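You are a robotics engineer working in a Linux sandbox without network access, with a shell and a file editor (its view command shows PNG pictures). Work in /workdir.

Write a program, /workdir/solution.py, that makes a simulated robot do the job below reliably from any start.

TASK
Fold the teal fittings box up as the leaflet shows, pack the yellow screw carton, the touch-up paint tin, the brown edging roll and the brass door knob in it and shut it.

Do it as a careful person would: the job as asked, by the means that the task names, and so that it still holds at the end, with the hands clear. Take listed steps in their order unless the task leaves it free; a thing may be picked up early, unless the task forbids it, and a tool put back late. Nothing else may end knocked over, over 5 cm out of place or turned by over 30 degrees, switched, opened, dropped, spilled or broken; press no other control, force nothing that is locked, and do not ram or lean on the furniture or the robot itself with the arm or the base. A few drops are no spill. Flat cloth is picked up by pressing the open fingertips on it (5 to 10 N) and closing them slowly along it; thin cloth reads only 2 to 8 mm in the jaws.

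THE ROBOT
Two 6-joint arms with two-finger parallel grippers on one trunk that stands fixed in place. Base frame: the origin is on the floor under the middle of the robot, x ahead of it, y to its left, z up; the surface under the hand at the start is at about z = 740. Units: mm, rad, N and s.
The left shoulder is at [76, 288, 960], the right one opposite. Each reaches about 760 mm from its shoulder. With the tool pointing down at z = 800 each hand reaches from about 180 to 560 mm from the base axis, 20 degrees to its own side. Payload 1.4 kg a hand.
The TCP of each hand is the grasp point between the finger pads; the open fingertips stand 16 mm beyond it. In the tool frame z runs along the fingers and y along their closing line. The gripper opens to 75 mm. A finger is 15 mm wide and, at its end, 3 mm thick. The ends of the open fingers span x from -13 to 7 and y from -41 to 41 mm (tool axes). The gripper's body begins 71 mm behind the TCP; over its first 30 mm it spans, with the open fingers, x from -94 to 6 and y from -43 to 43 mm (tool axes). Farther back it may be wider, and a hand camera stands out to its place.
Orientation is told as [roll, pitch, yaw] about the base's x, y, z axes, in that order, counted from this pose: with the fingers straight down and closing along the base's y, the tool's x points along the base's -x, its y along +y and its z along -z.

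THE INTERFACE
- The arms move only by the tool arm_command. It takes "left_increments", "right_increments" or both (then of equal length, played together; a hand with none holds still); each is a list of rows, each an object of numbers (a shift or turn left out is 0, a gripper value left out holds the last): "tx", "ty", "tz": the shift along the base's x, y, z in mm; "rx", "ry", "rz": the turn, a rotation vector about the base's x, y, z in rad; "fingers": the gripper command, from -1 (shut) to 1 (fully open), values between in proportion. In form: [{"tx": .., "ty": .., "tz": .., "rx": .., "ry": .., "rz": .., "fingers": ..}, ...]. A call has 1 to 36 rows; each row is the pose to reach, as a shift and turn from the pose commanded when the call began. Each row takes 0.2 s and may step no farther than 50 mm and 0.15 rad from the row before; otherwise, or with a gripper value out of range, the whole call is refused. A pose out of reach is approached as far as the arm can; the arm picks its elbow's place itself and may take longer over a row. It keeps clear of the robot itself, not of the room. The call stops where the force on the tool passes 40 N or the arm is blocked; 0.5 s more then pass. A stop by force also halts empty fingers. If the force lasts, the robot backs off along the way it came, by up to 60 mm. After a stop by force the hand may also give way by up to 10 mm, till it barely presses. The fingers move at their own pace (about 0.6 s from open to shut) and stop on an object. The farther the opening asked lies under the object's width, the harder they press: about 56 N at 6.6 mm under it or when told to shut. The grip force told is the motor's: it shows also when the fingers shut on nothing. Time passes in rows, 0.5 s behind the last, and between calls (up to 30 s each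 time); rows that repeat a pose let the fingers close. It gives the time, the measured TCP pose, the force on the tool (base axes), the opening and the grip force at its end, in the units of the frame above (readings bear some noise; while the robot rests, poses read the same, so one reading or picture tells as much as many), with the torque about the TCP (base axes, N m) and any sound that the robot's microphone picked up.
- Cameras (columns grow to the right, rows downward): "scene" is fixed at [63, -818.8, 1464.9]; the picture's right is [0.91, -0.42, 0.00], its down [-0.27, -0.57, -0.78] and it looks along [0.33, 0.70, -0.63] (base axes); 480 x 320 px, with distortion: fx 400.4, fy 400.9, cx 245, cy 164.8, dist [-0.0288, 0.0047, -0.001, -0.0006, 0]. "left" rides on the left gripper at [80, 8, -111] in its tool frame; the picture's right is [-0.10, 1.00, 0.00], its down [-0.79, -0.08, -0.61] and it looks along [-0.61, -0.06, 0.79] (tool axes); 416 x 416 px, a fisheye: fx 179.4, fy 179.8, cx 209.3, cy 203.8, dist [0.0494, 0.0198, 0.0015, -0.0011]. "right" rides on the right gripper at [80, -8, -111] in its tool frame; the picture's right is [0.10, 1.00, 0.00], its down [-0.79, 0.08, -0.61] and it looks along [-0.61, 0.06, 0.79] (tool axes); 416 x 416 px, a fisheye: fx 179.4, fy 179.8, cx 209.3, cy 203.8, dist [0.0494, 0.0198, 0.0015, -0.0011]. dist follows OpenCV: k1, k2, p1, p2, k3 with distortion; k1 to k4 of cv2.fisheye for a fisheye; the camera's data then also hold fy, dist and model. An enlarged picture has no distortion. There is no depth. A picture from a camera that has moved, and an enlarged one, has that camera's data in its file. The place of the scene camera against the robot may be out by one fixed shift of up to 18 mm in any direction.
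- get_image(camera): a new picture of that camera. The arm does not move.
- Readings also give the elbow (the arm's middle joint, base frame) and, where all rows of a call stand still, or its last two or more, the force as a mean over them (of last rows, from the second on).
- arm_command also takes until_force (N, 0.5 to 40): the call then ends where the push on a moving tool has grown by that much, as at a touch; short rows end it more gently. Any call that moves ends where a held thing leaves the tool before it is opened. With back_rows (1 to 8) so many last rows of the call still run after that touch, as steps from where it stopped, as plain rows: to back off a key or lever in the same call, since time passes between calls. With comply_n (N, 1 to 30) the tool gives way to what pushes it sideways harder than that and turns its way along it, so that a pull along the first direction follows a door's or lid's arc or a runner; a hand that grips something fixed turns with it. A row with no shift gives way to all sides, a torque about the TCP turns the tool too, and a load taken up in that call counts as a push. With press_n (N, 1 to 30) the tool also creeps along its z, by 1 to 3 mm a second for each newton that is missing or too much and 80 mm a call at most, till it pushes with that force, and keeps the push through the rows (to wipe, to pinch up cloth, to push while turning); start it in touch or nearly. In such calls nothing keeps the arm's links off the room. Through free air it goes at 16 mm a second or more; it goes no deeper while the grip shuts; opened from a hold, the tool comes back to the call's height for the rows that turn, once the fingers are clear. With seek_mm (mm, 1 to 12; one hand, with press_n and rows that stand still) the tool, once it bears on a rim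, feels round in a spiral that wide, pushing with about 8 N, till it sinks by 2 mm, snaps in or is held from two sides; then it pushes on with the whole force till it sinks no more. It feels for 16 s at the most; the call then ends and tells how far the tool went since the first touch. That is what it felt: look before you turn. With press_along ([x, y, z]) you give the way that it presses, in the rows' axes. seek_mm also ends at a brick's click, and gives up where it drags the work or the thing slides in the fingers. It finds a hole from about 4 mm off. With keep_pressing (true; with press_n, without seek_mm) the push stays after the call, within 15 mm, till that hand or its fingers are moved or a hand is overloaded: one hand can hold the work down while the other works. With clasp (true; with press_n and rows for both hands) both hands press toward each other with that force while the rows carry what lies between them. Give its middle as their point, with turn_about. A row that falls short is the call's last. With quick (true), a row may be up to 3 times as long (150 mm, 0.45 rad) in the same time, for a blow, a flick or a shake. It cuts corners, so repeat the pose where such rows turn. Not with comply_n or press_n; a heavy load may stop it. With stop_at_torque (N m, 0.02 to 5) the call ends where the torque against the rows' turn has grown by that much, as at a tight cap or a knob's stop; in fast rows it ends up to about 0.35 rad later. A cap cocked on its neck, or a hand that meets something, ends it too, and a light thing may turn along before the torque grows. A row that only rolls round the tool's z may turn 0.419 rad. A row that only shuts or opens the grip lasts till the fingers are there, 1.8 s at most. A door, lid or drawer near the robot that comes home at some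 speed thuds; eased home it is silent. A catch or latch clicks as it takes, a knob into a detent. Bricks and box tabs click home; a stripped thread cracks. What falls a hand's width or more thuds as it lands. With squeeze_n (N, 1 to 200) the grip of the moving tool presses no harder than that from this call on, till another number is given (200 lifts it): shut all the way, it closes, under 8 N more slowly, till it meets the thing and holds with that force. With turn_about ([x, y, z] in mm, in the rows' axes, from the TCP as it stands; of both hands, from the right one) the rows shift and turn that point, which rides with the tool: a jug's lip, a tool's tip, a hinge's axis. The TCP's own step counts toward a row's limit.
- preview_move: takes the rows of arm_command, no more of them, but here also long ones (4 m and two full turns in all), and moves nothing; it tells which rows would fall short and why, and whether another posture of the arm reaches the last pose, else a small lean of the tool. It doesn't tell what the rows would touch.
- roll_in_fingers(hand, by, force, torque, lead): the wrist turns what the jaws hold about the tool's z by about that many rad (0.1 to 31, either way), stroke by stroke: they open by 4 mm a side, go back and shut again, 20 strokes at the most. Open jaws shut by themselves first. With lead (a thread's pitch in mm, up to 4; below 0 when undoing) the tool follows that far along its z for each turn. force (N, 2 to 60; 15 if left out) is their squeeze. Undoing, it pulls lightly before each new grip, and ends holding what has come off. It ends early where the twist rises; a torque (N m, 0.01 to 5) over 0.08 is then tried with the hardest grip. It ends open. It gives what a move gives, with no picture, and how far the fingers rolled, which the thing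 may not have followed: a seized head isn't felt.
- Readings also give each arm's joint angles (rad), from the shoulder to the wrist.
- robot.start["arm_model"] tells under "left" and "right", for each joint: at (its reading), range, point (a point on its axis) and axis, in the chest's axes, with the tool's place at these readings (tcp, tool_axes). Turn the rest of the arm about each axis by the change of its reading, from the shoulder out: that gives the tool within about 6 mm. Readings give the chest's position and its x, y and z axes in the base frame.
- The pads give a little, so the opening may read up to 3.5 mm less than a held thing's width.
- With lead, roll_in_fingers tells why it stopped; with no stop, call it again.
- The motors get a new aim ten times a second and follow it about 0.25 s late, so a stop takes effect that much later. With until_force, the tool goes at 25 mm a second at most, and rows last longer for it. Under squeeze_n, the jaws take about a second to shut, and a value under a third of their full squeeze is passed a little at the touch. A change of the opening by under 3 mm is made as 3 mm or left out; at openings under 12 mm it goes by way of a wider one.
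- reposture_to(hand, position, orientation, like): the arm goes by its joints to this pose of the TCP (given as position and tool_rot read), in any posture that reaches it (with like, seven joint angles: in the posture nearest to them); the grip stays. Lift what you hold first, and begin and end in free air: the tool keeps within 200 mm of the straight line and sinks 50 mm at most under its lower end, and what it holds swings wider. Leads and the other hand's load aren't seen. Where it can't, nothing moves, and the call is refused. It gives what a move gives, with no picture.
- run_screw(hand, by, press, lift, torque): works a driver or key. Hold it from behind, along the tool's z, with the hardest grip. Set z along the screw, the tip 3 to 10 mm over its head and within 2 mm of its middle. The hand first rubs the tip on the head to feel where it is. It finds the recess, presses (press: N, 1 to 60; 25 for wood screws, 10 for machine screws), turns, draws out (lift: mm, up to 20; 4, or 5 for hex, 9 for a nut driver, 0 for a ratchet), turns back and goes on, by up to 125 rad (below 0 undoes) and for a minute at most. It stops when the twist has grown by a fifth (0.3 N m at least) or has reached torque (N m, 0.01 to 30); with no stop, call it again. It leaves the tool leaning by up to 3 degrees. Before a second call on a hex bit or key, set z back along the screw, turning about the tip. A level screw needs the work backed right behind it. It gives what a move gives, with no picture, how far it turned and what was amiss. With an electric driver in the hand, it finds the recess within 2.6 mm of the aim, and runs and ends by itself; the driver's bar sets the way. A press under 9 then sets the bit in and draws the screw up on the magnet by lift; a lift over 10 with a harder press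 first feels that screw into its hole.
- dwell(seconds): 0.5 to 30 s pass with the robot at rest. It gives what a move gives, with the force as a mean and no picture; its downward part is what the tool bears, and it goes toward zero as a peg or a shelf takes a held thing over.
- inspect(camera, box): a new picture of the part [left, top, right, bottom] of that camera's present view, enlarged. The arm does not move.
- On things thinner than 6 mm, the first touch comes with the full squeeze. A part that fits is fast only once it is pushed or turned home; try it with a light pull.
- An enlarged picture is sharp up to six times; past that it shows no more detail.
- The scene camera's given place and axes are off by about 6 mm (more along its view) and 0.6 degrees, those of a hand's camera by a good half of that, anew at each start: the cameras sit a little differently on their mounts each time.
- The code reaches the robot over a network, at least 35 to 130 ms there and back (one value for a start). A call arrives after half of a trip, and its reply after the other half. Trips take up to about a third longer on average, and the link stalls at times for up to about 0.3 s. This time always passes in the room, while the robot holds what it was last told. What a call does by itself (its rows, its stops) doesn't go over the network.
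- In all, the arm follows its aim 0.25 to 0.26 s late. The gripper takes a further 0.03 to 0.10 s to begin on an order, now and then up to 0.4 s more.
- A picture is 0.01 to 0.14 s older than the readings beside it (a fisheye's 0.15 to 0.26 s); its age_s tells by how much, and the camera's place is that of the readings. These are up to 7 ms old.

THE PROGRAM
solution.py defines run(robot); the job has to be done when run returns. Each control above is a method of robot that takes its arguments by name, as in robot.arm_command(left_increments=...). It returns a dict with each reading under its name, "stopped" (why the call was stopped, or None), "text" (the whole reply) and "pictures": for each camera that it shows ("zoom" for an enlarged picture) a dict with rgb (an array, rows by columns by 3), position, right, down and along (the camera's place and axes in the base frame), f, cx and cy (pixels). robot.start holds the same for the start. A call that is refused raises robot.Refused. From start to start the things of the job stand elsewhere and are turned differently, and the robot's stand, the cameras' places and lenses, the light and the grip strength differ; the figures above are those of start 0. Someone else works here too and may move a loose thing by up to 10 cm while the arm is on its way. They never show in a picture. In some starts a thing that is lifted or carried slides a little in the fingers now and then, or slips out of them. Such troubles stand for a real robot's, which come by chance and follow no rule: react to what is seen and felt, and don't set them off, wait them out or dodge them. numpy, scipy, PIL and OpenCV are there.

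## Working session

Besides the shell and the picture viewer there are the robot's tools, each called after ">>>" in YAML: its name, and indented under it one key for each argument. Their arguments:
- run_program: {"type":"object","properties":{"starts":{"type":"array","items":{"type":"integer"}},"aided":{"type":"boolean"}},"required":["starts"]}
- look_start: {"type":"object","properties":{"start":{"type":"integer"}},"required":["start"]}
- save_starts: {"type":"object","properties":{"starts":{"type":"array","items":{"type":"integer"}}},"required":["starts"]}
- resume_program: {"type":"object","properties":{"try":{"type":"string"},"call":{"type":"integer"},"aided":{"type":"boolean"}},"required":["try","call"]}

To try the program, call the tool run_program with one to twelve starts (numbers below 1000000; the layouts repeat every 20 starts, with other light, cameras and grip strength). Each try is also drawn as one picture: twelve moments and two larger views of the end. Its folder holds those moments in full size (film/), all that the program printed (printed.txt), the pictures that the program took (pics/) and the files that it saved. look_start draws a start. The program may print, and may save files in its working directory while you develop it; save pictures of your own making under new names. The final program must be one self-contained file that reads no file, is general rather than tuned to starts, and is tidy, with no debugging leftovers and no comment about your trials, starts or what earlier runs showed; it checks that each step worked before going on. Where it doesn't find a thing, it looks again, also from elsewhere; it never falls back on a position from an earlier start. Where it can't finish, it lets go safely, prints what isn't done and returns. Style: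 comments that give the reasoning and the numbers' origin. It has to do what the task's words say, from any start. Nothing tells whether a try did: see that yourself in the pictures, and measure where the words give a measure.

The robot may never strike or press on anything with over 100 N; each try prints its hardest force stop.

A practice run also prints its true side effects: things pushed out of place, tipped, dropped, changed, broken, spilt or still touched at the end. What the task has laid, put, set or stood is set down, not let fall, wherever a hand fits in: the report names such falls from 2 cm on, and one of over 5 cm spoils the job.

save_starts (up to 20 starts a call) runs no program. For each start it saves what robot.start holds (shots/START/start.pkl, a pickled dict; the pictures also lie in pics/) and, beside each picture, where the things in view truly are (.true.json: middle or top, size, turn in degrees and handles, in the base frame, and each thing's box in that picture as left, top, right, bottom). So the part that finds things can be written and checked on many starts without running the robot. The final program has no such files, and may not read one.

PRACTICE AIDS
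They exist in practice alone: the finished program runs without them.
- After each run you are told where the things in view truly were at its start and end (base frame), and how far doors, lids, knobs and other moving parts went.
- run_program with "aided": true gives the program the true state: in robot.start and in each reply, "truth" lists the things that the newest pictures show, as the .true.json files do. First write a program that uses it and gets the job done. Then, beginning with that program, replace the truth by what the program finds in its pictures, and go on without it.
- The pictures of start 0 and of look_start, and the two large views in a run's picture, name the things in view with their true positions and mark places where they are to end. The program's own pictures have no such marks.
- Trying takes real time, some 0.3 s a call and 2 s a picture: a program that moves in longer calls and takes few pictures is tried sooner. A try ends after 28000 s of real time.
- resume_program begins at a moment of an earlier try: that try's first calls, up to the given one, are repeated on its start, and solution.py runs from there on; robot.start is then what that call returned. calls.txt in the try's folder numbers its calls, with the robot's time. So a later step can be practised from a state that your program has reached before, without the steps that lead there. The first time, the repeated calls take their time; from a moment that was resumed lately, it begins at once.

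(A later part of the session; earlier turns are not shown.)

```bash
cd /workdir/dev; cat prim.py; echo ------------; cat model.py; echo -----------; cat e9.py
```

```text
def park(g,*hs):
    W={}
    for h in hs:
        p,R=g.aim(h); m=1 if h=='left' else -1
        W[h]=[Way([*p[:2],max(p[2],815)],R),Way([330,290*m,840],R0)]
    g.move(W,step=35,rstep=0.11)
def hold(g,h,p,R,N=16,F=ZERO):
    p0,Ra=g.aim(h)
    g.move({h:[Way([*p0[:2],max(p0[2],815)],Ra),Way([*p[:2],815],R,0)]},step=35,rstep=0.11)
    g.move({h:[Way(p+UP*12,R),Way(p,R),Way(p,R,None,F-UP*N)]},step=15)
def release(g,h,dz=70):
    p,R=g.tip(h); p0,Ra=g.aim(h)
    g.move({h:[Way(p,Ra),Way(p+UP*dz,Ra)]},step=20)
def drag(g,to,N=7):
    b=g.b; W={};pts={}
    for h,m in(('left',1),('right',-1)):
        pts[h]=(0,120*m,3); p=b.p(*pts[h]); W[h]=grip(h,p,A([0,1.,0]),12,-12*m)
    g.move({h:Way(b.p(*pts[h])+UP*60,W[h],0) for h in SY},step=35)
    g.move({h:[Way(b.p(*pts[h])+UP*10,W[h]),Way(b.p(*pts[h]),W[h]),Way(b.p(*pts[h]),W[h],None,-UP*N)] for h in SY},step=15)
    at={h:b.inv(g.tip(h)[0]) for h in SY}
    for k in range(10):
        P={h:g.tip(h)[0] for h in SY}; E={h:(to.p(*at[h])-P[h])*[1,1,0] for h in SY}; far=max(np.linalg.norm(e) for e in E.values())
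        if far<5: break
        if k==0: pull={h:2. for h in SY}
        else:
            for h in SY: pull[h]+=np.clip(0.15*((g.aim(h)[0]-P[h])@unit(E[h])),-2,2)
        g.move({h:Way(P[h]+E[h]*min(1,25/far),W[h],None,-UP*N+pull[h]*E[h]/max(np.linalg.norm(E[h]),8)) for h in SY},step=7)
        c=truebox(g.last); print(g.n,boxpose(g.last),[(c.inv(g.tip(h)[0])-at[h],round(pull[h],1),g.force(h)) for h in SY])
    g.move({h:[Way(g.tip(h)[0],W[h]),Way(g.tip(h)[0]+UP*60,W[h])] for h in SY},step=20)
    print(boxpose(g.last)); g.b=truebox(g.last)
def pinch_lift(g,h,hinge,e,L,rolls,tilt=0,N=19,sq=15):
    d1=75-L-7; f1=hinge-e*d1+UP*(3+4*np.sin(rad(tilt)))
    def at(roll,w,dz=0,F=ZERO,open=None):
        R=grip(h,hinge,e,tilt,roll); y=R[:,1]*np.sign(R[:,1]@e)
        return Way(f1+y*w/2+UP*dz,R,open,F)
    p0,Ra=g.aim(h)
    g.move({h:[Way([*p0[:2],max(p0[2],800)],Ra),at(-2.3,75,60,open=75),at(-2.3,75,12)]},step=30); g.settle(h,1.5)
    g.move({h:[at(-2.3,75),at(-2.3,75,0,-UP*N*0.7)]},step=6); sh(g,h,'down')
    g.move({h:at(-2.3,68,0,-UP*N,open=0)},hold=5,squeeze_n=sq); sh(g,h,'shut')
    for roll in rolls:
        w=g.width(h)
        g.move({h:at(roll,w-1,0,-UP*N)},rstep=0.06); sh(g,h,roll)
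    p,R=g.tip(h)
    g.move({h:[Way(p+UP*6,R,75),Way(p+UP*6,R,75),Way(p+UP*55,grip(h,hinge,e,tilt,0))]},squeeze_n=200); sh(g,h,'free')
    g.b=truebox(g.last)
def sweep(g,h,hinge,e,L,end,tilt=0,lean=35,wait=0,probe=()):
    r=L-12
    def at(t,rr=r):
        a=rad(t); n=e*np.sin(a)-UP*np.cos(a)
        return Way(hinge+UP*1.5+rr*(e*np.cos(a)+UP*np.sin(a))+4*n,grip(h,hinge,e,tilt,-np.interp(t,[60,150],[lean,10])),0)
    R=at(0).R; p0,Ra=g.aim(h); z=UP*(6+4*np.sin(rad(tilt)))
    g.move({h:[Way([*p0[:2],max(p0[2],800)],Ra),Way(hinge+e*(L+14)+UP*55,R,0),Way(hinge+e*(L+10)+z,R)]},step=25); g.settle(h,1.5)
    g.move({h:Way(hinge+e*(L-6)+z,R)},step=8); sh(g,h,'under')
    t=20
    for t1 in(*probe,end):
        g.move({h:[at(x) for x in np.linspace(t,t1,int(abs(t1-t)/10)+1)]},step=9); sh(g,h,t1); t=t1
    if wait: g.call('dwell',seconds=wait); sh(g,h,'held')
    g.move({h:[at(x) for x in np.linspace(end,60,7)]+[Way(at(60).p+UP*40+e*10,at(60).R)]},step=14); sh(g,h,'free')
def spring(t): return 0.62*(t-12)
def on_panel(h,hinge,e,r,t,tilt,w=None,side=0,F=ZERO):
    a=rad(t); n=UP*np.cos(a)-e*np.sin(a)
    return Way(hinge+UP*1.5+r*(e*np.cos(a)+UP*np.sin(a))+side*n,grip(h,hinge,e,tilt,t-90),w,F)
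def take_panel(g,h,hinge,e,L,t0,tilt):
    t=max(t0,50); a0,a=rad(t0),rad(t); corner=5*np.sin(rad(tilt))
    d=min(24,(L*np.sin(a0)-4.5)/np.sin(a)-corner); w=26
    along=e*np.cos(a)+UP*np.sin(a); n=UP*np.cos(a)-e*np.sin(a); R=grip(h,hinge,e,tilt,t-90)
    edge=hinge+UP*1.5+L*(e*np.cos(a0)+UP*np.sin(a0))
    p0,Ra=g.aim(h); up=Way([*p0[:2],max(p0[2],805)],Ra)
    if t0<40:
        c=edge-along*d+n*(w/2-3)
        g.move({h:[up,Way(c+e*14+UP*45,R,w),Way(c+e*14,R)]},step=25); g.settle(h,1.5); sh(g,h,'beside')
        g.move({h:Way(c,R)},step=7); sh(g,h,'under')
    else:
        g.move({h:[up,Way(edge+along*40,R,w),Way(edge+along*8,R)]},step=25); g.settle(h,1.5)
        g.move({h:Way(edge-along*d,R)},step=10); sh(g,h,'over')
    g.move({h:on_panel(h,hinge,e,L-d,t,tilt,0)},step=5,hold=3); sh(g,h,'gripped')
    return L-d,t
def turn_panel(g,h,hinge,e,r,t0,t1,tilt):
    g.move({h:[on_panel(h,hinge,e,r,t,tilt) for t in np.linspace(t0,t1,int(abs(t1-t0)/6)+2)[1:]]},rstep=0.11)
    n=g.tip(h)[1][:,1]; n=n*np.sign(n@on_panel(h,hinge,e,0,t1,0,side=1).p-n@hinge-n[2]*1.5)
    sh(g,h,f'{t1:.0f} tool {deg(np.arctan2(-n@e,n[2])):.0f}')
def let_go(g,h,w=24):
    p,R=g.aim(h); out=np.cross(R[:,1],np.cross(UP,R[:,1])); out/=np.linalg.norm(out)
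    g.move({h:[Way(p,R,w),Way(p,R,w),Way(p+out*55,R)]},step=15); sh(g,h,'free'); print(boxpose(g.last)); g.b=truebox(g.last)
def ang(g,key):
    for cam in(None,'scene','left','right'):
        if cam: look(g,cam)
        if key in angles(g.last): return angles(g.last)[key]
    print('unseen',key); return {'ls':89,'rs':89}.get(key,85)
def side(g,m,to=None):
    h='left' if m>0 else 'right'; key=h[0]+'s'
    fr=lambda b:(b.p(0,96.5*m,0),b.d(0,m,0))
    for k in range(8):
        a=ang(g,key)
        if a>=84: break
        if a<14: pinch_lift(g,h,*fr(g.b),48,(17,) if a<3 else (12,24),tilt=15,sq=13)
        elif a<35:
            r,t=take_panel(g,h,*fr(g.b),48,a,15); turn_panel(g,h,*fr(g.b),r,t,95,15); turn_panel(g,h,*fr(g.b),r,95,55,15); let_go(g,h)
        else:
            r,t=take_panel(g,h,*fr(g.b),48,a,40); turn_panel(g,h,*fr(g.b),r,t,70,40)
            if to:
                w=on_panel(h,*fr(to),r,70,40); g.move({h:w},step=10,rstep=0.05); g.settle(h); print(boxpose(g.last)); g.b=to
            turn_panel(g,h,*fr(g.b),r,70,146,40); g.call('dwell',seconds=10); sh(g,h,'held')
            turn_panel(g,h,*fr(g.b),r,146,88,40); let_go(g,h)
    park(g,h)

def thing(g,name):
    for cam in(None,'scene','left','right'):
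        if cam: look(g,cam)
        for t in g.last['truth']:
            if t['name'].endswith(name) and not t['name'].startswith('goal'): return t
def shift_item(g,h,name,to,e=(0,1,0),z=10,lift=8,dz=0,w=75,tilt=10,e2=None):
    t=thing(g,name); p=A([*t['centre'][:2],740+z]); R=grip(h,p,A(e,float),tilt); to=A([*to[:2],740+z+dz])
    R2=R if e2 is None else grip(h,to,A(e2,float),tilt)
    p0,Ra=g.aim(h)
    g.move({h:[Way([*p0[:2],max(p0[2],815)],Ra),Way(p+UP*70,R,75),Way(p+UP*35,R)]},step=35); g.settle(h,1.5)
    g.move({h:[Way(p,R)]},step=12); g.move({h:Way(p,R,0)},hold=5,squeeze_n=25); sh(g,h,name)
    g.move({h:[Way(p+UP*lift,R),Way(to+UP*lift,R2),Way(to+UP*min(lift,45),R2)]},step=20); g.settle(h,1.5)
    g.move({h:[Way(to,R2),Way(to,R2),Way(to,R2,w),Way(to,R2),Way(to,R2),Way(to+UP*70,R2)]},step=12,squeeze_n=200); sh(g,h,name)
def ear(g,su,m,end=146):
    h='left' if m>0 else 'right'; key=h[0]+('f' if su<0 else 'b')+'e'
    for k in range(3):
        a=ang(g,key); b=g.b
        if a>=80: break
        R=grip(h,b.o,b.d(0,1,0),20 if su>0 else 0); r=38
        def at(t,w,back=0):
            t=rad(t); c=np.hypot(13*np.sin(t),4*np.cos(t))+back
            u=73.2+r*np.cos(t)+c*np.sin(t); v=96.5-r*np.sin(t)+c*np.cos(t)+1.5
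            return Way(b.p(su*u,m*(v+w/2),29),R,w)
        p0,Ra=g.aim(h); s=at(a,56,12)
        g.move({h:[Way([*p0[:2],max(p0[2],815)],Ra),Way(s.p+UP*45,R,56),s]},step=25); sh(g,h,'beside')
        g.move({h:[at(t,56) for t in np.arange(a,136,12)]},step=9); sh(g,h,'round')
        w=3+48*np.tan(rad(180-end)); p=b.p(su*(73.2-36),m*(98-w/2),29)
        g.move({h:Way(p,R,w)},step=5,hold=2); sh(g,h,'pinched')
        g.call('dwell',seconds=10); sh(g,h,'held')
        g.move({h:[at(t,56) for t in(130,115,100,85,70)]+[Way(at(70,56).p+UP*45,R)]},step=12); sh(g,h,'free'); print(boxpose(g.last)); g.b=truebox(g.last); end+=4
def ears(g,m):
    h='left' if m>0 else 'right'; o=OTHER[h]; b=g.b; p=b.p(0,-50*m,3)
    hold(g,o,p,grip(o,p,b.d(0,m,0),15,12),N=10); print(boxpose(g.last)); g.b=truebox(g.last)
    ear(g,-1,m); ear(g,1,m); park(g,h); release(g,o); park(g,o); print(boxpose(g.last)); g.b=truebox(g.last)
------------
HINGES={'fw':('base',-76.5,0,-1,0),'wt':('fw',-124.6,0,-1,0),'iw':('wt',-131.2,0,-1,0),'bw':('base',76.5,0,1,0),'lid':('bw',124.6,0,1,0),'lf':('lid',268,0,1,0)}
for _s,_m in(('l',1),('r',-1)):
    HINGES.update({_s+'s':('base',0,96.5*_m,0,_m),_s+'fe':(_s+'s',-73.2,0,-1,0),_s+'be':(_s+'s',73.2,0,1,0),_s+'lw':('lid',0,92*_m,0,_m)})
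def frame(b,part,ang):
    if part=='base': return b.B,b.o
    up,u,v,eu,ev=HINGES[part]; R,t=frame(b,up,ang); c=A([u,v,1.5]); Q=rv(A([ev,-eu,0.])*rad(ang.get(part,0)))
    return R@Q,t+R@(c-Q@c)
def face(b,part,ang,u,v,dirn,flip,w=None,back=0,F=ZERO):
    """fingertips at (u,v) of the flat blank, pointing at dirn deg in its plane"""
    R,t=frame(b,part,ang); z=A([np.cos(rad(dirn)),np.sin(rad(dirn)),0]); y=UP*flip
    return Way(t+R@(A([u,v,1.5])-back*z),R@np.c_[np.cross(y,z),y,z],w,F)
HULL=A([[x,y,z] for x in(-94,6) for y in(-62,62) for z in(-100,-130)]+[[100,0,-127],[80,0,-105],[80,0,-150],[0,0,0],[-44,0,-250]],float)
def ease(g,h,ways):
    o=9
    for w in ways:
        q=ik(h,w.p-w.R@TIP,w.R)
        if q is None: return -9
        q=q-g.off[h]; P=w.p+HULL@w.R.T
        o=min(o,(q-QLO).min(),(QHI-q).min(),(2.75-q[2])/2,np.maximum(P[:,0]-172,P[:,2]-895).min()/100)
    return o
def allang(g):
    a={}
    for cam in('left','right','scene'):
        look(g,cam); a.update({''.join(w[0] for w in t['name'][18:].split()) if t['name'][18:]!='lid' else 'lid':t['now'] for t in g.last['truth'] if 'now' in t})
    return a
def travel(g,h,to,z=830):
    """by the joints, with the fingertips at z or higher"""
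    p0,Ra=g.aim(h); a=Way([*p0[:2],max(p0[2],z)],Ra); b=Way([*to.p[:2],max(to.p[2],z)],to.R,to.w)
    qa,qb=[ik(h,w.p-w.R@TIP,w.R) for w in(a,b)]
    W=[a]; n=int(abs(qb-qa).max()/0.3)+1
    for k in range(1,n+1):
        W.append(Way(a.p+(b.p-a.p)*k/n,fk(h,qa+(qb-qa)*k/n)[1],to.w))
    return W+[to]
def ear(g,h,key,top=146,goal=80):
    m=1 if key[0]=='l' else -1; su=-1 if key[1]=='f' else 1; sk=key[0]+'s'
    for k in range(3):
        a=ang(g,key); b=g.b
        if a>=goal: break
        best=[]
        for flip in(1,-1):
          for tilt in(-20,-10,0,10,20):
            for t0,end in((a+i,top-j) for i in(0,15,30) for j in(0,4,8,16)):
                at=lambda t,w=None,back=0,flip=flip,tilt=tilt:face(b,key,{sk:87,key:t},su*(73.2+38),m*122,-90*m+tilt,flip,w,back)
                best.append((min(0.07,ease(g,h,[at(t0,back=50)]+[at(t) for t in np.linspace(t0,end,8)]))-0.0002*(abs(tilt)+t0-a+5*(top-end)),flip,tilt,t0,end,at))
        sc,flip,tilt,t0,end,at=max(best,key=lambda x:x[0]); print(key,round(sc,2),flip,tilt,t0,end)
        g.move({h:travel(g,h,Way(at(a,back=35).p,at(t0).R,44),815)},step=30,rstep=0.12); g.settle(h,1.5)
        g.move({h:Way(at(a).p,at(t0).R)},step=12)
        g.move({h:at(t0,0)},step=4,hold=4); sh(g,h,'gripped')
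        g.move({h:[at(t) for t in np.linspace(t0,end,int((end-t0)/6)+2)]},rstep=0.11); sh(g,h,'round')
        g.call('dwell',seconds=10); sh(g,h,'held')
        g.move({h:[at(t) for t in np.linspace(end,88,11)]+[at(88,20),at(88,20),at(88,None,45)]},rstep=0.11,step=15); sh(g,h,'free'); print(boxpose(g.last)); g.b=truebox(g.last); top+=4
def grip_side(g,h,m,u=0,t=85,tilt=15):
    sk='ls' if m>0 else 'rs'; b=g.b; a=ang(g,sk)
    opts=[lambda t,w=None,back=0,b=b,flip=flip:face(b,sk,{sk:t},u,m*122,-90*m+m*tilt,flip,w,back) for flip in(1,-1)]
    at=max(opts,key=lambda f:ease(g,h,[f(a),f(t)]))
    g.move({h:travel(g,h,at(a,40,38),815)},step=30,rstep=0.12); g.settle(h,1.5)
    g.move({h:[at(a),at(a,0),at(a),at(a),at(a),at(t)]},step=12); sh(g,h,'side held'); print(boxpose(g.last))
    return at
def free_side(g,h,at,t=85):
    g.move({h:[at(t),at(t,24),at(t),at(t,None,55)]},step=15)
def stow(g,h):
    g.move({h:travel(g,h,Way([330,SY[h]*0.97,840],R0))},step=35,rstep=0.12)
def ears(g,m):
    h='left' if m>0 else 'right'; o=OTHER[h]
    at=grip_side(g,o,-m); g.b=truebox(g.last)
    ear(g,h,h[0]+'fe'); ear(g,h,h[0]+'be'); stow(g,h); free_side(g,o,at); print(boxpose(g.last)); g.b=truebox(g.last)

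def move_tray(g,h,m,to,u=0,tilt=15):
    at=grip_side(g,h,m,u,85,tilt); b=g.b
    W=[at(85,b=Box(*(b.o+(to.o-b.o)*k)[:2],b.a+(to.a-b.a)*k)) for k in np.linspace(0,1,8)[1:]]
    g.move({h:W},step=14,rstep=0.06); g.settle(h)
    g.move({h:[at(85,24,b=to),at(85,b=to),at(85,None,55,b=to)]},step=15)
    if hasattr(type(g.r),'put'): g.r.put(to)
    look(g); print(boxpose(g.last))
def press(g,h,p,R,N):
    g.move({h:travel(g,h,Way(p+UP*60,R,0),815)+[Way(p+UP*12,R)]},step=30,rstep=0.12); g.settle(h,1.5)
    g.move({h:[Way(p,R),Way(p,R,None,-UP*N)]},step=8); sh(g,h,'press')
def snap(g,p,w=170):
    if hasattr(type(g.r),'put'): return
    g.scene=g.scene or g.call('get_image',camera='scene')['pictures']['scene']; zoom(g,p,w)
def lean(b,psi,tu,tv):
    """tool down, yawed by psi against the box, tips leaning by tu toward +u and tv toward +v (deg)"""
    return b.B@rv(A([rad(tv),-rad(tu),0]))@Rz(rad(psi))@R0
def front_lift(g,h,rolls,psi=-90,N=19,sq=13,v=0):
    b=g.b; e=b.d(-1,0,0); f1=b.p(-178.7+68,v,3.5)
    def at(roll,w,dz=0,F=ZERO,open=None):
        R=lean(b,psi,-roll,0); y=R[:,1]*np.sign(R[:,1]@e)
        return Way(f1+y*w/2+UP*dz,R,open,F)
    g.move({h:travel(g,h,at(-2.3,75,60,open=75),800)+[at(-2.3,75,12)]},step=30,rstep=0.12); g.settle(h,1.5)
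    g.move({h:[at(-2.3,75),at(-2.3,75,0,-UP*N*0.7)]},step=6)
    g.move({h:at(-2.3,68,0,-UP*N,open=0)},hold=5,squeeze_n=sq); sh(g,h,'shut')
    for roll in rolls:
        g.move({h:at(roll,g.width(h)-1,0,-UP*N)},rstep=0.06); sh(g,h,roll)
    p,R=g.tip(h)
    g.move({h:[Way(p+UP*6,R,75),Way(p+UP*6,R,75),Way(p+UP*55,at(0,75).R)]},squeeze_n=200); sh(g,h,'free'); g.b=truebox(g.last)
CURL=A([(16,8,28),(43,13,40),(79,15,45),(90,19,58),(90,21,90),(90,25,118),(90,45,118),(90,85,95)],float)
def roll_over(g,h,psi=-90,v=0,tv=0):
    b=g.b
    def at(tau,out=0):
        an=dict(zip(('fw','wt','iw'),[np.interp(tau,CURL.sum(1),c) for c in CURL.T])); R,t=frame(b,'iw',an)
        tu=np.interp(tau,[60,170],[20,0]); Rt=lean(b,psi,tu,tv); y=Rt[:,1]*np.sign(Rt[:,1]@b.d(1,0,0))
        edge=t+R@[-178.7,v,1.5]; n=R[:,2]
        tip=edge+16*(Rt[:,2] if tau<100 else R[:,0])-(4*y if tau<100 else 3.5*n)-out*b.d(1,0,0)
        tip[2]=max(tip[2],745.5)
        x=b.inv(tip)[0]+76.5; w=0 if tau<=150 else min(np.interp(tau,[150,175],[1,62]),x+np.interp(tau,[180,215,270],[22,1.5,0]))
        F=n*np.interp(tau,[16,170,270],[0.8,3.5,4.5])+b.d(1,0,0)*np.interp(tau,[190,215,270],[0,4,6])
        return Way(tip-y*w/2,Rt,w,F if not out else ZERO)
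    s=at(52,18)
    g.move({h:travel(g,h,Way(s.p+UP*40,s.R,0),800)+[s]},step=20,rstep=0.12); g.settle(h,1.5); sh(g,h,'beside')
    t0=52
    g.move({h:[at(t) for t in np.linspace(52,175,17)]},step=10); sh(g,h,175); R=at(175).R
    def straddle(xo,xi,z,Fu,Fz,w=None): return Way(b.p(-76.5+(xo+xi)/2,v,z),R,xi-xo if w is None else w,b.d(Fu,0,Fz))
    g.move({h:[straddle(*P) for P in((-22,36,48,0,-4),(-18,33,35,0,-4),(-12,29,25,0,-4),(-1.5,22,19,3,-4),(-1.5,15,18,4,-4),(-1.5,8,18,3,-3))]},step=5); sh(g,h,'in')
    g.move({h:straddle(-1.5,8,19,0,-2,0)},hold=4,squeeze_n=14); sh(g,h,'pinched')
def carry(g,h,at,to):
    b=g.b
    g.move({h:[at(85,b=Box(*(b.o+(to.o-b.o)*k)[:2],b.a+(to.a-b.a)*k)) for k in np.linspace(0,1,8)[1:]]},step=14,rstep=0.06); g.settle(h)
    if hasattr(type(g.r),'put'): g.r.put(to)
    look(g); print(boxpose(g.last))
def raise_front(g,to,v=-20):
    at=grip_side(g,'left',1,10); g.b=truebox(g.last); carry(g,'left',at,to); b=g.b; h='right'
    up=to.pitched(9,76.5); g.move({'left':at(85,b=up)},step=8,rstep=0.04); sh(g,'left','pitched'); look(g)
    print([(t['name'][18:],b.inv(A(t['centre']))) for t in g.last['truth'] if t['name'].endswith('inner wall')])
    fs=[lambda t,w=None,back=0,flip=flip:face(b,'iw',dict(fw=t,wt=t,iw=t),-158,v,0,flip,w,back) for flip in(1,-1)]
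    f=fs[0]; edge=b.pitched(9,76.5).p(-178.7,v,1.5); R=f(17).R; z=R[:,2]
    g.move({h:travel(g,h,Way(edge-25*z,R,44),815)},step=30,rstep=0.12); g.settle(h,1.5)
    g.move({h:[Way(edge+20*z,R),Way(edge+20*z,R,0)]},step=10,hold=3); sh(g,h,'gripped')
    g.move({h:f(17),'left':at(85,b=to)},step=6,rstep=0.04); sh(g,h,'level')
    g.move({h:[f(t) for t in np.linspace(17,37,8)]}); g.call('dwell',seconds=5); sh(g,h,'held')
    g.move({h:[f(t) for t in np.linspace(37,16,8)]+[f(16,24),f(16),f(16,None,45)]},step=15); sh(g,h,'free')
    g.move({'left':[at(85,24,b=to),at(85,b=to),at(85,None,55,b=to)]},step=15); look(g); print(boxpose(g.last))
def lid_panel(g,h,key,u,v,e,L,lt,ft,top=146):
    fr=lambda b:(b.p(u,v,0),b.d(*e))
    for k in range(7):
        a=ang(g,key)
        if a>=82: break
        if a<14: pinch_lift(g,h,*fr(g.b),L,(17,) if a<3 else (12,24),tilt=lt,sq=13)
        elif a<35:
            lt+=15; r,t=take_panel(g,h,*fr(g.b),L,a,lt); turn_panel(g,h,*fr(g.b),r,t,95,lt); turn_panel(g,h,*fr(g.b),r,95,55,lt); let_go(g,h)
        else:
            r,t=take_panel(g,h,*fr(g.b),L,a,ft)
            turn_panel(g,h,*fr(g.b),r,t,top,ft); g.call('dwell',seconds=10); sh(g,h,'held')
            turn_panel(g,h,*fr(g.b),r,top,88,ft); let_go(g,h)
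def away(g,h):
    m=1 if h=='left' else -1
    g.move({h:travel(g,h,Way([270,500*m,850],Rz(0.6*m)@R0))},step=35,rstep=0.12)
def raise_back(g,h,key,lidto=-20):
    m=1 if key=='llw' else -1; a=ang(g,key); b=g.b; best=[]
    for flip in(1,-1):
        for d in((0,10) if flip*m<0 else(0,10,20,30,40)):
            at=lambda t,w=None,back=0,flip=flip,d=d:face(b,key,{'bw':min(t,90),'lid':max(t-90,0),key:a},205,112*m,(-90-d)*m,flip,w,back)
            best.append((min(0.2,ease(g,h,[at(0,back=50)]+[at(t) for t in np.linspace(0,90+lidto,8)]))-0.001*abs(d-35),flip,d,at))
    sc,flip,d,at=max(best,key=lambda x:x[0]); print('back',[(round(float(x[0]),2),x[1],x[2]) for x in best if x[0]>0])
    g.move({h:travel(g,h,at(0,30,40),815)},step=30,rstep=0.12); g.settle(h,1.5)
    g.move({h:[at(0),at(0,0)]},step=12,hold=3); sh(g,h,'gripped')
    for t0,t1 in((0,45),(45,90+lidto)):
        g.move({h:[at(t) for t in np.linspace(t0,t1,10)]},step=15); sh(g,h,t1); print(boxpose(g.last))
    g.call('dwell',seconds=10); sh(g,h,'held')
    g.move({h:[at(t) for t in np.linspace(90+lidto,38,8)]+[at(38,24),at(38),at(38,None,45)]},step=15); sh(g,h,'free'); look(g); print(boxpose(g.last))
def pack(g,h,name,u,v,e2,wd,z=9):
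    t=thing(g,name); b=g.b; p=A([*t['centre'][:2],740+z]); to=b.p(u,v,z+3.5); foot=A([60,SY[h],0])
    if 'carton' in name: e=Rz(rad(t['yaw']))@[0,1.,0]
    else: e=np.cross(UP,unit((p-foot)*[1,1,0]))
    R=grip(h,p,e,20); R2=grip(h,to,b.d(*e2),20)
    g.move({h:travel(g,h,Way(p+UP*35,R,75),815)},step=35,rstep=0.12); g.settle(h,1.5)
    g.move({h:[Way(p,R)]},step=12); g.move({h:Way(p,R,0)},hold=5,squeeze_n=25); sh(g,h,name)
    g.move({h:travel(g,h,Way(to+UP*55,R2),815)},step=25,rstep=0.12); g.settle(h,1.5); sh(g,h,'over')
    g.move({h:[Way(to,R2),Way(to,R2)]},step=10); sh(g,h,'down')
    g.move({h:[Way(to,R2,wd+9),Way(to,R2),Way(to,R2),Way(to+UP*70,R2)]},step=12,squeeze_n=200)
    t=thing(g,name); print(name,g.b.inv(A(t['centre'])),boxpose(g.last))
def shut_lid(g,bw0,lid0,v=40):
    b=g.b; R=lean(b,0-90,35,0); R=max([lean(b,psi,35,0) for psi in(-90,90)],key=lambda R:ease(g,'right',[Way(b.p(-73,-50,52),R)]))
    y=R[:,1]*np.sign(R[:,1][2]); p=b.p(-73.2,-50,51.1)+y*5.5; h='right'
    g.move({h:travel(g,h,Way(p+UP*40,R,5),830)+[Way(p+UP*10,R)]},step=30,rstep=0.12); g.settle(h,1)
    g.move({h:[Way(p,R),Way(p,R,None,-UP*8)]},step=8); sh(g,h,'holder'); h='left'
    def at(th,out=0):
        bw=min(88,bw0+(th-bw0-lid0)*0.85); Rl,t=frame(b,'lid',dict(bw=bw,lid=th-bw))
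        rho=np.interp(th,[15,95,170],[35,5,8]); Rt=lean(b,-90,-rho,np.interp(th,[15,95],[-38,-15])); y=Rt[:,1]*np.sign(Rt[:,1]@b.d(1,0,0))
        if th<=90: tip=t+Rl@[269,v,0]+Rt[:,2]*20+y*4.5
        else: tip=t+Rl@[np.interp(th,[90,150],[248,215]),v,0]+y*3*abs(np.sin(rad(th)))
        return Way(tip+b.d(out,0,0),Rt,0)
    t0=bw0+lid0; s=at(t0,15)
    g.move({h:travel(g,h,s,830)},step=25,rstep=0.12); g.settle(h,1.5); sh(g,h,'behind')
    for t1 in(60,90,120,150,160,167,173):
        g.move({h:[at(t) for t in np.linspace(t0,t1,int((t1-t0)/6)+2)]},step=15); sh(g,h,t1); t0=t1
        if t1 in(150,167): print(boxpose(g.last)); snap(g,b.p(0,0,50),200)
    g.move({'right':[Way(p,R),Way(p-R[:,2]*50,R)]},step=15); stow(g,'right'); sh(g,h,'holder off')
    e=at(180); g.move({h:[e,Way(e.p,e.R,None,-UP*6)]},step=5); sh(g,h,'pressed'); snap(g,b.p(0,0,50),200)
    g.move({h:[e,Way(e.p+UP*12,e.R)]},step=5); look(g); sh(g,h,'eased')
    g.move({h:[Way(e.p+UP*70,e.R)]},step=10); look(g); sh(g,h,'free'); snap(g,b.p(0,0,50),200)
-----------
def run(robot):
    try:
        g=begin(robot,'037_start10',367); g.quiet='ls rs lfe rfe fw wt iw lbe rbe'.split(); b=g.b; h='left'
        Rt=lean(b,-90,-8,-15)
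        def at(eps): Rl,t=frame(b,'lid',dict(bw=90,lid=90-eps)); return Way(t+Rl@[215,40,0],Rt,0)
        R=g.aim('right')[1]; f=lambda u,z:Way(b.p(u,-50,z),R,0)
        g.move({'right':[Way(g.tip('right')[0],R),f(-95,60),f(-92,76)],h:at(21)},step=12); g.settle('right',1); g.settle(h,1); sh(g,h,21)
        g.move({'right':f(-59,76)},step=6); sh(g,'right','flap in'); snap(g,b.p(0,0,50),200)
        g.move({'right':f(-63,62),h:at(9)},step=3); sh(g,h,9); sh(g,'right')
        g.move({'right':[f(-90,70),f(-110,110)]},step=15); away(g,'right'); sh(g,h,'off')
        e=at(0); g.move({h:[e,Way(e.p,e.R,None,-UP*6)]},step=5); sh(g,h,'pressed')
        g.move({h:[e,Way(e.p+UP*12,e.R)]},step=5); look(g); sh(g,h,'eased')
        g.move({h:[Way(e.p+UP*90,e.R)]},step=10); look(g); sh(g,h,'free'); g.call('dwell',seconds=20); look(g,'left'); sh(g,h,'later')
    finally: save()
```

```bash
cd /workdir/dev; cat vis0.py; echo ------------; cat t7.py; echo -----------; cat dry.py; echo ------; cat mk.sh; cat last.py mont.py; ls ../runs; ls ../runs/038_start10; ls ../shots/0 ../shots/0/pics
```

```text
from scipy.ndimage import map_coordinates
HALF=[(-178.7,0),(-178.7,37),(-181.3,38),(-181.3,70),(-178.7,71),(-178.7,91.2),(-133.9,93.5),None,(-133.9,99.5),(-133.9,133),(-116,142.8),(-73.2,142.8),None,(-73.2,144.6),(73.2,144.6),None,(73.2,142.8),(108,142.8),(127.2,132.5),(127.2,100),None,
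      (132.3,99.5),(140.4,111.5),(155.3,123.4),(173,131.7),(244,132.3),(259.5,92),None,(268,88),(306,76),(306,0)]
def outline_samples(step=5):
    P=[];N=[]
    for a,b in zip(HALF,HALF[1:]):
        if a is None or b is None: continue
        a,b=np.array(a,float),np.array(b,float);l=np.linalg.norm(b-a)
        if l<8: continue
        t=(b-a)/l
        for s in np.linspace(3,l-3,max(1,int((l-6)/step)+1)):
            for m in(1,-1):
                P.append((a+t*s)*[1,m]);N.append(np.array([-t[1],t[0]])*[1,m])
    return np.c_[np.array(P),np.zeros(len(P))],np.c_[np.array(N),np.zeros(len(P))]
def camframe(c): return np.array(c['position'],float),np.c_[c['right'],c['down'],c['along']]
def withpose(c,p,R): return dict(c,position=p,right=R[:,0],down=R[:,1],along=R[:,2])
def orth(R):
    U,_,V=np.linalg.svd(R);return U@V
def tealness(rgb):
    f=rgb.astype(np.float32); return f[...,1]-f[...,0]
def fit_cam(c,box,its=(14,10,6,4,3,3),dbg=False):
    """camera pose against the flat blank at box=(x,y,angle)"""
    P,N=outline_samples(); B=Rz(box[2]); P=P@B.T+[box[0],box[1],743.0]; N=N@B.T
    T=tealness(c['rgb']); rgb=c['rgb'].astype(np.float32); Br=rgb.sum(2)
    p,R=camframe(c);R=orth(R); p0,Rr=p.copy(),R.copy(); H,W=T.shape
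    for w in its:
        cc=withpose(c,p,R)
        Q=P.copy(); Q[:,2]-=1.1*(((p-P)*N).sum(1)>0)
        x=project(cc,Q); t=project(cc,Q+np.cross([0,0,1],N))-x; n=np.c_[t[:,1],-t[:,0]]; n/=np.linalg.norm(n,axis=1)[:,None]+1e-9
        n*=np.sign(((project(cc,Q+N)-x)*n).sum(1))[:,None]
        s=np.arange(-w-2.5,w+2.51,0.25); X=x[:,None]+s[None,:,None]*n[:,None]
        pr=map_coordinates(T,[X[...,1],X[...,0]],order=1,mode='constant')
        k=10; ins,out=pr[:,:-2*k],pr[:,2*k:]
        score=(pr[:,k-4:-k-4]-pr[:,k+4:-k+4])*((ins>25)&(out<-15))
        i=score.argmax(1); ar=np.arange(len(i)); ok=score[ar,i]>25
        win=np.stack([pr[ar,i+j] for j in range(2*k+1)],1); hi,lo=win[:,:2].mean(1),win[:,-2:].mean(1)
        fr=((win-lo[:,None])/(hi-lo+1e-6)[:,None]).mean(1)
        d=s[i+k]+(fr-0.5)*(2*k+1)*0.25
        J=np.zeros((len(x),6))
        for j in range(6):
            e=np.zeros(6);e[j]=1 if j<3 else 0.003
            J[:,j]=((project(withpose(c,p+e[:3],rv(e[3:])@R),Q)-x)*n).sum(1)/e[j]
        dx=np.zeros(6); Pr=np.diag([1/15**2]*3+[1/0.08**2]*3); e0=np.r_[p-p0,logR(R@Rr.T)]
        for _ in range(8):
            r=d-J@dx; wt=ok/(1+(r/max(0.4,w/6))**2)/0.5**2
            Hs=J.T@(J*wt[:,None])+Pr
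            dx=np.linalg.solve(Hs,J.T@(wt*d)-Pr@e0)
        p=p+dx[:3];R=rv(dx[3:])@R
    r=d-J@dx
    return p,R,dict(n=ok.sum(),rms=np.sqrt(np.median(r[ok]**2)) if ok.any() else 9,cov=np.linalg.inv(Hs),x=x,d=d,nn=n,ok=ok,r=r,P=P,N=N,scale=((project(cc,Q+N)-x)*n).sum(1))
------------
import sys,json;sys.path.insert(0,'dev')
from lib0 import *
from scipy.optimize import least_squares
np.set_printoptions(precision=1)
D=pickle.load(open('dev/D.pkl','rb'))
def grav(h,q):
    p,R,P,A=chain(h,q)
    pts=[(P[1]+P[2])/2,(P[2]+P[3])/2,P[3]*0.3+P[4]*0.7,P[4],p+R@[-44,0,-100]]
    ms=[1.24,0.85,0.46,0.35,0.7];first=[1,2,3,4,5]
    return np.array([sum(m*np.cross(x-P[j],[0,0,-9.81])@A[j] for x,m,f in zip(pts,ms,first) if f>=j) for j in range(6)])/1000
def model(d,x,mode):
    q=d['q']+x[:6]/1000; k=15
    tau=grav(d['h'],d['q'])
    if 'g' in mode: q=q+np.r_[0,x[k:k+5]]*tau/1000;k+=5
    if 'b' in mode: q=q+x[k:k+6]*np.sign(d['dq'])/1000;k+=6
    if 's' in mode: q=q+np.r_[0,0,0,x[k:k+3]]*np.tanh(tau/0.05)/1000;k+=3
    if 'c' in mode: q=q+x[k:k+6]*(d['q']-[.5,.6,1.6,.8,1.57,0])/1000;k+=6
    p,R=fk(d['h'],q)
    pc=p+R@(d['mp']+x[6:9]);Rc=R@rv(x[9:12]/1000)@d['mR']
    B=Rz(x[14]/1000); o=np.array([400,0,0])
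    return B@(pc-o)+o+[x[12],x[13],0],B@Rc
for run in('006_start6','006_start10'):
 for h in SY:
  S=[d for d in D if d['run']==run and d['h']==h and d['n']>60]
  for mode in('','g','b','s','c','gb','gs','gc'):
    n=15+5*('g' in mode)+6*('b' in mode)+3*('s' in mode)+6*('c' in mode)
    sd=np.r_[[50]*6,[2]*3,[6]*3,.3,.3,5,[30]*(n-15)]
    def res(x,raw=False):
        o=[]
        for d in S:
            p,R=model(d,x,mode);e=np.r_[p-d['p'],logR(R@d['R'].T)]
            if raw: 
                t=fk(h,d['q'])[1]@-d['mp']; o.append(np.r_[e[:3]+np.cross(e[3:],t),e[3:]*57.3])
            else: o.append(np.linalg.cholesky(np.linalg.inv(d['cov']+np.diag([.3**2]*3+[.001**2]*3))).T@e)
        return np.array(o) if raw else np.r_[np.concatenate(o),x/sd]
    f=least_squares(res,np.zeros(n),max_nfev=8)
    print(run[4:],h,mode.ljust(2),'cost %.0f'%(2*f.cost),'rms',np.round(res(f.x,True).std(0),2).tolist(),'off',f.x[:6].round(),'mnt',f.x[6:9],f.x[15:])
-----------
"""dry run of solution.py on an ideal robot: python3 dev/dry.py START|RUNDIR:CALL"""
import sys,pickle,json,runpy,io,contextlib,os,numpy as np
sys.path.insert(0,'dev')
from lib0 import *
a=sys.argv[1]
if ':' in a:
    d,i=a.split(':'); L=pickle.load(open(f'runs/{d}/log.pkl','rb')); st=dict(L[0][2]); 
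    for e in L[:int(i)+1-pickle.load(open(f'runs/{d}/n0.pkl','rb'))]:
        if 'left_position' in e[2]: st.update({k:v for k,v in e[2].items() if k!='pictures'})
else:
    st=pickle.load(open(f'shots/{a}/start.pkl','rb'))
    st['truth']=json.load(open(f'shots/{a}/pics/000_scene.true.json'))['things']
def balls(h,p,R):
    q=ik(h,p,R)
    if q is None: return np.zeros((1,4))
    _,_,P,_=chain(h,q); B=[]
    T=lambda x,y,z,r:B.append([*(p+R@[x,y,z]),r])
    for y in(-1,0,1): T(-91,43*y,-108,12);T(-3,57*y,-95,11);T(-47,50*y,-102,12)
    T(0,0,0,14);T(-13,0,-52,12);T(-59,0,-64,12);T(-50,0,-119,25);T(-47,0,-201,61);T(88,0,-122,24)
    T(55,0,-135,12);T(25,0,-142,12);T(0,0,-148,12);T(-88,0,-128,20)
    B.append([*P[3],66])
    for k in np.linspace(0,1,7): B.append([*(P[2]+(P[3]-P[2])*k),36]); B.append([*(P[1]+(P[2]-P[1])*k),42])
    return np.array(B)
def gap(a,b): return (np.linalg.norm(a[:,None,:3]-b[None,:,:3],axis=2)-a[:,None,3]-b[None,:,3]).min()
class Fake:
    class Refused(Exception): pass
    def __init__(s): s.start=st; s.s=dict(st,text='',stopped=None); s.c={h:(np.array(st[h+'_position']),rpy(st[h+'_tool_rot'])) for h in SY}; s.n=int(a.split(':')[1]) if ':' in a else 0
    def rep(s):
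        s.n+=1
        for h in SY:
            s.s[h+'_position']=list(s.c[h][0]); s.s[h+'_tool_rot']=list(Rot.from_matrix(s.c[h][1]@R0).as_euler('xyz'))
        return dict(s.s)
    def reposture_to(s,hand,position,orientation,**k): s.c[hand]=(np.array(position,float),rpy(orientation)); return s.rep()
    def arm_command(s,**k):
        tr={h:[s.c[h]] for h in SY}
        for h in SY:
            rows=k.get(h+'_increments')
            if not rows: continue
            assert len(rows)<=36
            p0,Ra=s.c[h]; pp,Rp=p0,Ra
            for r in rows:
                p=p0+[r.get('t'+x,0) for x in 'xyz']; R=rv([r.get('r'+x,0) for x in 'xyz'])@Ra
                if np.linalg.norm(p-pp)>50 or np.linalg.norm(logR(R@Rp.T))>0.15: print('STEP too long',s.n,h,file=sys.stderr)
                if margin(h,p,R)<0: print('CMD out of reach',s.n,h,p,ik(h,p,R),file=sys.stderr)
                pp,Rp=p,R; tr[h].append((p,R))
            s.c[h]=(p,R); s.s['t']+=0.2*len(rows)
        G=[gap(*[balls(h,*tr[h][min(i,len(tr[h])-1)]) for h in SY]) for i in range(max(map(len,tr.values())))]
        for h in SY:
            c=[np.maximum(b[:15,0]-160,b[:15,2]-880).__sub__(np.minimum(b[:15,3],14)).min() for b in(balls(h,*x) for x in tr[h])]
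            if min(c)<8: print('BODY near',s.n,h,'row',np.argmin(c),round(min(c)),file=sys.stderr)
        if min(G)<25: print('ARMS near',s.n,'row',np.argmin(G),round(min(G)),file=sys.stderr)
        return s.rep()
    def put(s,b):
        s.s['truth']=[dict(t,centre=list(b.o),yaw=np.degrees(b.a)-90) if t['name']=='teal fittings box' else t for t in s.s['truth']]
    def __getattr__(s,n): return lambda **k: s.rep()
f=Fake()
src=os.path.abspath('solution.py'); os.chdir('/tmp')
with contextlib.redirect_stdout(sys.stdout if len(sys.argv)>2 else io.StringIO()): runpy.run_path(src)['run'](f)
print('dry ok',f.n,'calls',round(f.s['t']),'s')
------
cd /workdir; cat dev/lib0.py dev/ctl1.py dev/prim.py dev/model.py dev/$1.py > solution.py
import sys,glob,cv2
run=sorted(glob.glob('runs/*'))[-1] if len(sys.argv)<2 or sys.argv[1]=='-' else sys.argv[1]
i=cv2.imread(run+'/film.png'); cv2.imwrite('dev/a.png',i[400:] if len(sys.argv)<3 else i[600:,:640])
import sys,glob,cv2,numpy as np
run=sorted(glob.glob('runs/*'))[-1] if sys.argv[1]=='-' else sys.argv[1]
pat=sys.argv[2] if len(sys.argv)>2 else 'zoom'
fs=[f for f in sorted(glob.glob(run+'/pics/*.png')) if any(p in f for p in pat.split(',')) and '/000_' not in f]
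sl=eval('slice('+sys.argv[3]+')') if len(sys.argv)>3 else slice(None)
fs=fs[sl]
cols=int(sys.argv[4]) if len(sys.argv)>4 else min(3,len(fs))
ims=[]
for f in fs:
    im=cv2.imread(f)
    if im.shape[0]!=320 and any('zoom' in x and cv2.imread(x).shape[0]==320 for x in fs): im=np.hstack([cv2.resize(im,(320,320)),np.zeros((320,160,3),np.uint8)])
    cv2.putText(im,f.split('/')[-1][:-4],(4,16),0,0.5,(0,255,255),1);ims.append(im)
while len(ims)%cols: ims.append(ims[0]*0)
cv2.imwrite('dev/a.png',np.vstack([np.hstack(ims[i:i+cols]) for i in range(0,len(ims),cols)]))
002_start1
003_start2
004_start5
005_start5
006_start10
006_start6
007_start10
008_start10
009_start10
010_start10
011_start10
012_start10
013_start10
014_start10
015_start10
016_start10
017_start10
018_start10
019_start10
020_start10
021_start10
022_start10
023_start10
024_start10
025_start10
026_start10
027_start10
028_start10
029_start10
030_start10
031_start10
032_start10
033_start10
034_start10
035_start10
036_start10
037_start10
038_start10
calls.txt
film
film.png
log.pkl
n0.pkl
pics
printed.txt
solution.py
../shots/0:
pics
start.pkl

../shots/0/pics:
000_left.json
000_left.png
000_left.true.json
000_right.json
000_right.png
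000_right.true.json
000_scene.json
000_scene.png
000_scene.true.json
```

View /workdir/start0/pics/000_scene.png

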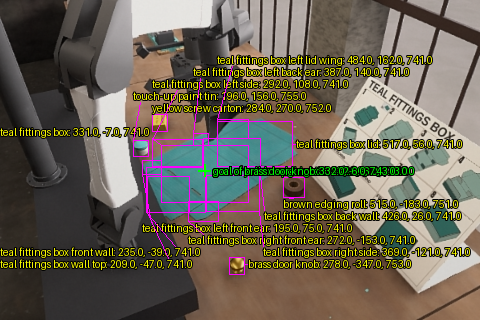

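```bash
cd /workdir; python3 - <<'E'
import json,pickle,numpy as np
print(json.dumps(json.load(open('shots/0/pics/000_scene.true.json')))[:2500])
for s in range(20):
    T={}
    for c in('scene','left','right'):
        for t in json.load(open(f'shots/{s}/pics/000_{c}.true.json'))['things']: T[t['name']]=t
    b=T['teal fittings box']
    o=[f"{s:2d} box {b['centre'][0]:.0f},{b['centre'][1]:.0f},{(b['yaw']+90+180)%360-180:.0f}"]
    for n,t in T.items():
        if not n.startswith(('teal','goal')): o.append(f"{n.split()[-1]} {t['centre'][0]:.0f},{t['centre'][1]:.0f}" +(f",{t['yaw']:.0f}" if 'carton' in n else ''))
    print(' | '.join(o))
st=pickle.load(open('shots/0/start.pkl','rb')); print(st.keys()); print(st['text'][:1500])
E
cat runs/038_start10/calls.txt | tail -5; cat dev/r3.py | head -60
```

```text
{"time_s": 0.0, "things": [{"name": "teal fittings box", "centre": [331.0, -7.0, 741.0], "size": [193.0, 153.0, 3.0], "yaw": -71.0, "tilt": 0, "foot_top_z": [740.0, 743.0], "box": [161, 145, 248, 202]}, {"name": "yellow screw carton", "centre": [284.0, 270.0, 752.0], "size": [62.0, 42.0, 24.0], "yaw": -108.0, "tilt": 0, "foot_top_z": [740.0, 764.0], "box": [152, 114, 167, 131]}, {"name": "teal fittings box inside", "top": [332.0, -6.0, 743.0], "size": [166.0, 116.0], "yaw": -71.0}, {"name": "touch-up paint tin", "centre": [196.0, 156.0, 755.0], "size": [42.0, 42.0, 30.0], "yaw": -155.0, "tilt": 0, "foot_top_z": [740.0, 770.0], "box": [133, 140, 148, 156]}, {"name": "brown edging roll", "centre": [515.0, -183.0, 751.0], "size": [54.0, 54.0, 22.0], "yaw": -89.0, "tilt": 0, "foot_top_z": [740.0, 762.0], "box": [283, 177, 304, 197]}, {"name": "brass door knob", "centre": [278.0, -347.0, 753.0], "size": [32.0, 32.0, 26.0], "yaw": 77.0, "tilt": 0, "foot_top_z": [740.0, 766.0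], "box": [229, 257, 244, 274]}, {"name": "teal fittings box left side", "centre": [292.0, 108.0, 741.0], "moves": "turns", "axis": [0.95, 0.32, 0.0], "pivot": [300.0, 85.0, 741.0], "now": 0.0, "shut_open": [90.0, 0.0], "box": [152, 139, 202, 166]}, {"name": "teal fittings box left back ear", "centre": [387.0, 140.0, 741.0], "handles": [[410.0, 137.0, 741.0]], "moves": "turns", "axis": [0.32, -0.95, 0.0], "pivot": [361.0, 132.0, 741.0], "now": 0.0, "shut_open": [90.0, 0.0], "box": [193, 133, 208, 145]}, {"name": "teal fittings box back wall", "centre": [426.0, 26.0, 741.0], "moves": "turns", "axis": [0.32, -0.95, 0.0], "pivot": [403.0, 18.0, 741.0], "now": -0.0, "shut_open": [90.0, 0.0], "box": [203, 138, 260, 175]}, {"name": "teal fittings box left front ear", "centre": [195.0, 75.0, 741.0], "handles": [[177.0, 58.0, 741.0]], "moves": "turns", "axis": [-0.32, 0.95, 0.0], "pivot": [223.0, 85.0, 741.0], "now": -0.0, "shut_open": [90.0, 0.0], "box": [142, 160, 161, 174]}, {"name": "teal fittings box right front ear", "centre": [272.0, -153.0, 741.0], "handles": [[249.0, -157.0, 741.0]], "moves": "turns", "axis": [-0.32, 0.95, 0.0], "pivot": [300.0, -145.0, 741.0], "now": -0.0, "shut_open": [90.0, 0.0], "box": [188, 201, 218, 221]}, {"name": "teal fittings box front wall", "centre": [235.0, -39.0, 741.0], "moves": "turns", "axis": [-0.32, 0.95, 0.0], "pivot": [258.0, -31.0, 741.0], "now": -0.0, "shut_open": [90.0, 0.0], "box": [146, 167, 205, 212]}, {"name": "teal fittings box right side", "cent
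 0 box 331,-7,19 | carton 284,270,-108 | tin 196,156 | roll 515,-183 | knob 278,-347
 1 box 369,-77,11 | carton 437,281,-155 | tin 462,153 | roll 255,-393 | knob 392,-337
 2 box 326,55,14 | carton 374,353,126 | tin 319,249 | roll 223,-197 | knob 489,-233
 3 box 420,-74,9 | carton 476,127,-160 | tin 489,246 | roll 494,-368 | knob 341,-436
 4 box 396,-63,18 | carton 440,145,-130 | tin 541,194 | roll 440,-240 | knob 253,-269
 5 box 360,57,0 | carton 330,326,-164 | tin 473,320 | roll 525,-170 | knob 437,-328
 6 box 393,-29,2 | carton 205,227,84 | tin 502,207 | roll 331,-241 | knob 564,-254
 7 box 341,18,2 | carton 373,303,123 | tin 558,207 | roll 442,-299 | knob 274,-196
 8 box 430,68,-10 | carton 602,316,-62 | tin 488,359 | roll 382,-269 | knob 345,-99
 9 box 360,-39,-9 | carton 320,199,-34 | tin 563,147 | roll 394,-245 | knob 381,-336
10 box 431,-42,-7 | carton 265,130,-71 | tin 520,223 | roll 305,-261 | knob 456,-322
11 box 450,72,-12 | carton 283,237,-150 | tin 363,290 | roll 418,-197 | knob 286,-207
12 box 472,91,32 | carton 470,358,-50 | tin 559,372 | roll 492,-179 | knob 575,-147
13 box 414,-73,25 | carton 353,244,-155 | tin 451,187 | roll 510,-389 | knob 347,-271
14 box 475,60,37 | carton 522,370,-32 | tin 366,263 | roll 605,-235 | knob 568,-104
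15 box 353,-181,45 | carton 349,58,30 | tin 649,149 | roll 287,-444 | knob 476,-452
16 box 442,107,11 | carton 437,311,33 | tin 347,461 | roll 370,-259 | knob 504,-150
17 box 308,-64,-27 | carton 312,137,87 | tin 448,114 | roll 482,-363 | knob 413,-302
18 box 342,-22,-4 | carton 389,285,166 | tin 557,237 | roll 333,-344 | knob 457,-215
19 box 397,-45,39 | carton 415,225,19 | tin 276,239 | roll 283,-301 | knob 456,-223
dict_keys(['stopped', 'text', 't', 'left_position', 'left_tool_rot', 'left_contact_force', 'left_moment', 'left_gripper_width', 'left_gripper_force', 'left_joint angles', 'left_elbow', 'right_position', 'right_tool_rot', 'right_contact_force', 'right_moment', 'right_gripper_width', 'right_gripper_force', 'right_joint angles', 'right_elbow', 'chest position', 'chest axes', 'pictures', 'arm_model'])
t: 0.0
left_position: [325.6, 82.1, 953.5]
left_tool_rot: [-0.009, -0.009, -0.002]
left_contact_force: [0.7, 0.1, -0.2]
left_moment: [-0.01, 0.01, 0.01]
left_gripper_width: 75.0
left_gripper_force: 0.1
left_joint angles: [0.613, 0.403, 0.0, 1.442, 1.285, 1.569, 0.613]
left_elbow: [160.9, 229.1, 1202.9]
right_position: [293.6, -156.9, 991.1]
right_tool_rot: [0.01, 0.0, 0.004]
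right_contact_force: [0.2, -0.9, -0.1]
right_moment: [0.01, 0.02, -0.02]
right_gripper_width: 75.0
right_gripper_force: 0.2
right_joint angles: [0.471, 0.148, 0.0, 1.621, 1.367, 1.562, 0.468]
right_elbow: [113.2, -273.1, 1221.0]
chest position: [0.0, -0.1, 959.8]
chest axes: [[1.0, 0.0, 0.0], [0.0, 1.0, 0.0], [0.0, 0.0, 1.0]]
382 817.0 s get_image
383 819.2 s arm_command
384 819.4 s get_image
385 840.0 s dwell
386 840.1 s get_image
for f in('lib0','ctl1','prim','model'): exec(open(f'dev/{f}.py').read())
class G: off={h:A(OFF10[h])/1000 for h in SY}
def take(h,hinge,e,L,t0,tilt):
    t=50; a0,a=rad(t0),rad(t); corner=5*np.sin(rad(tilt))
    d=min(24,(L*np.sin(a0)-4.5)/np.sin(a)-corner); w=26
    along=e*np.cos(a)+UP*np.sin(a); n=UP*np.cos(a)-e*np.sin(a); R=grip(h,hinge,e,tilt,t-90)
    edge=hinge+UP*1.5+L*(e*np.cos(a0)+UP*np.sin(a0)); c=edge-along*d+n*(w/2-3)
    return ease(G,h,[Way(c+e*14+UP*45,R,w),Way(c+e*14,R)])
def fold(h,hinge,e,tilt,r=22): return ease(G,h,[on_panel(h,hinge,e,r,t,tilt) for t in range(50,151,10)]+[on_panel(h,hinge,e,r+50,50,tilt)])
for c in((338,-87,47),(320,-110,55),(330,-130,60),(340,-140,65)):
    b=Box(c[0],c[1],rad(c[2])); print(c)
    for name,h,u,v,e in(('lw','right',205,92,(0,1,0)),('rw','right',205,-92,(0,-1,0)),('fl','left',268,0,(1,0,0))):
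        print(' ',name,[(t,round(take(h,b.p(u,v,0),b.d(*e),38,20,t),2),round(fold(h,b.p(u,v,0),b.d(*e),t),2)) for t in range(10,61,10)])
```

```bash
cd /workdir; python3 - <<'E'
import cv2,numpy as np,pickle
ims=[]
for s in range(20):
    st=pickle.load(open(f'shots/{s}/start.pkl','rb')); im=st['pictures']['scene']['rgb'][...,::-1].copy()
    im=cv2.resize(im,(384,256),interpolation=cv2.INTER_AREA); cv2.putText(im,str(s),(4,20),0,0.7,(0,255,255),2); ims.append(im)
cv2.imwrite('dev/a.png',np.vstack([np.hstack(ims[i:i+4]) for i in range(0,20,4)]))
E
```

```text
(no output)
```

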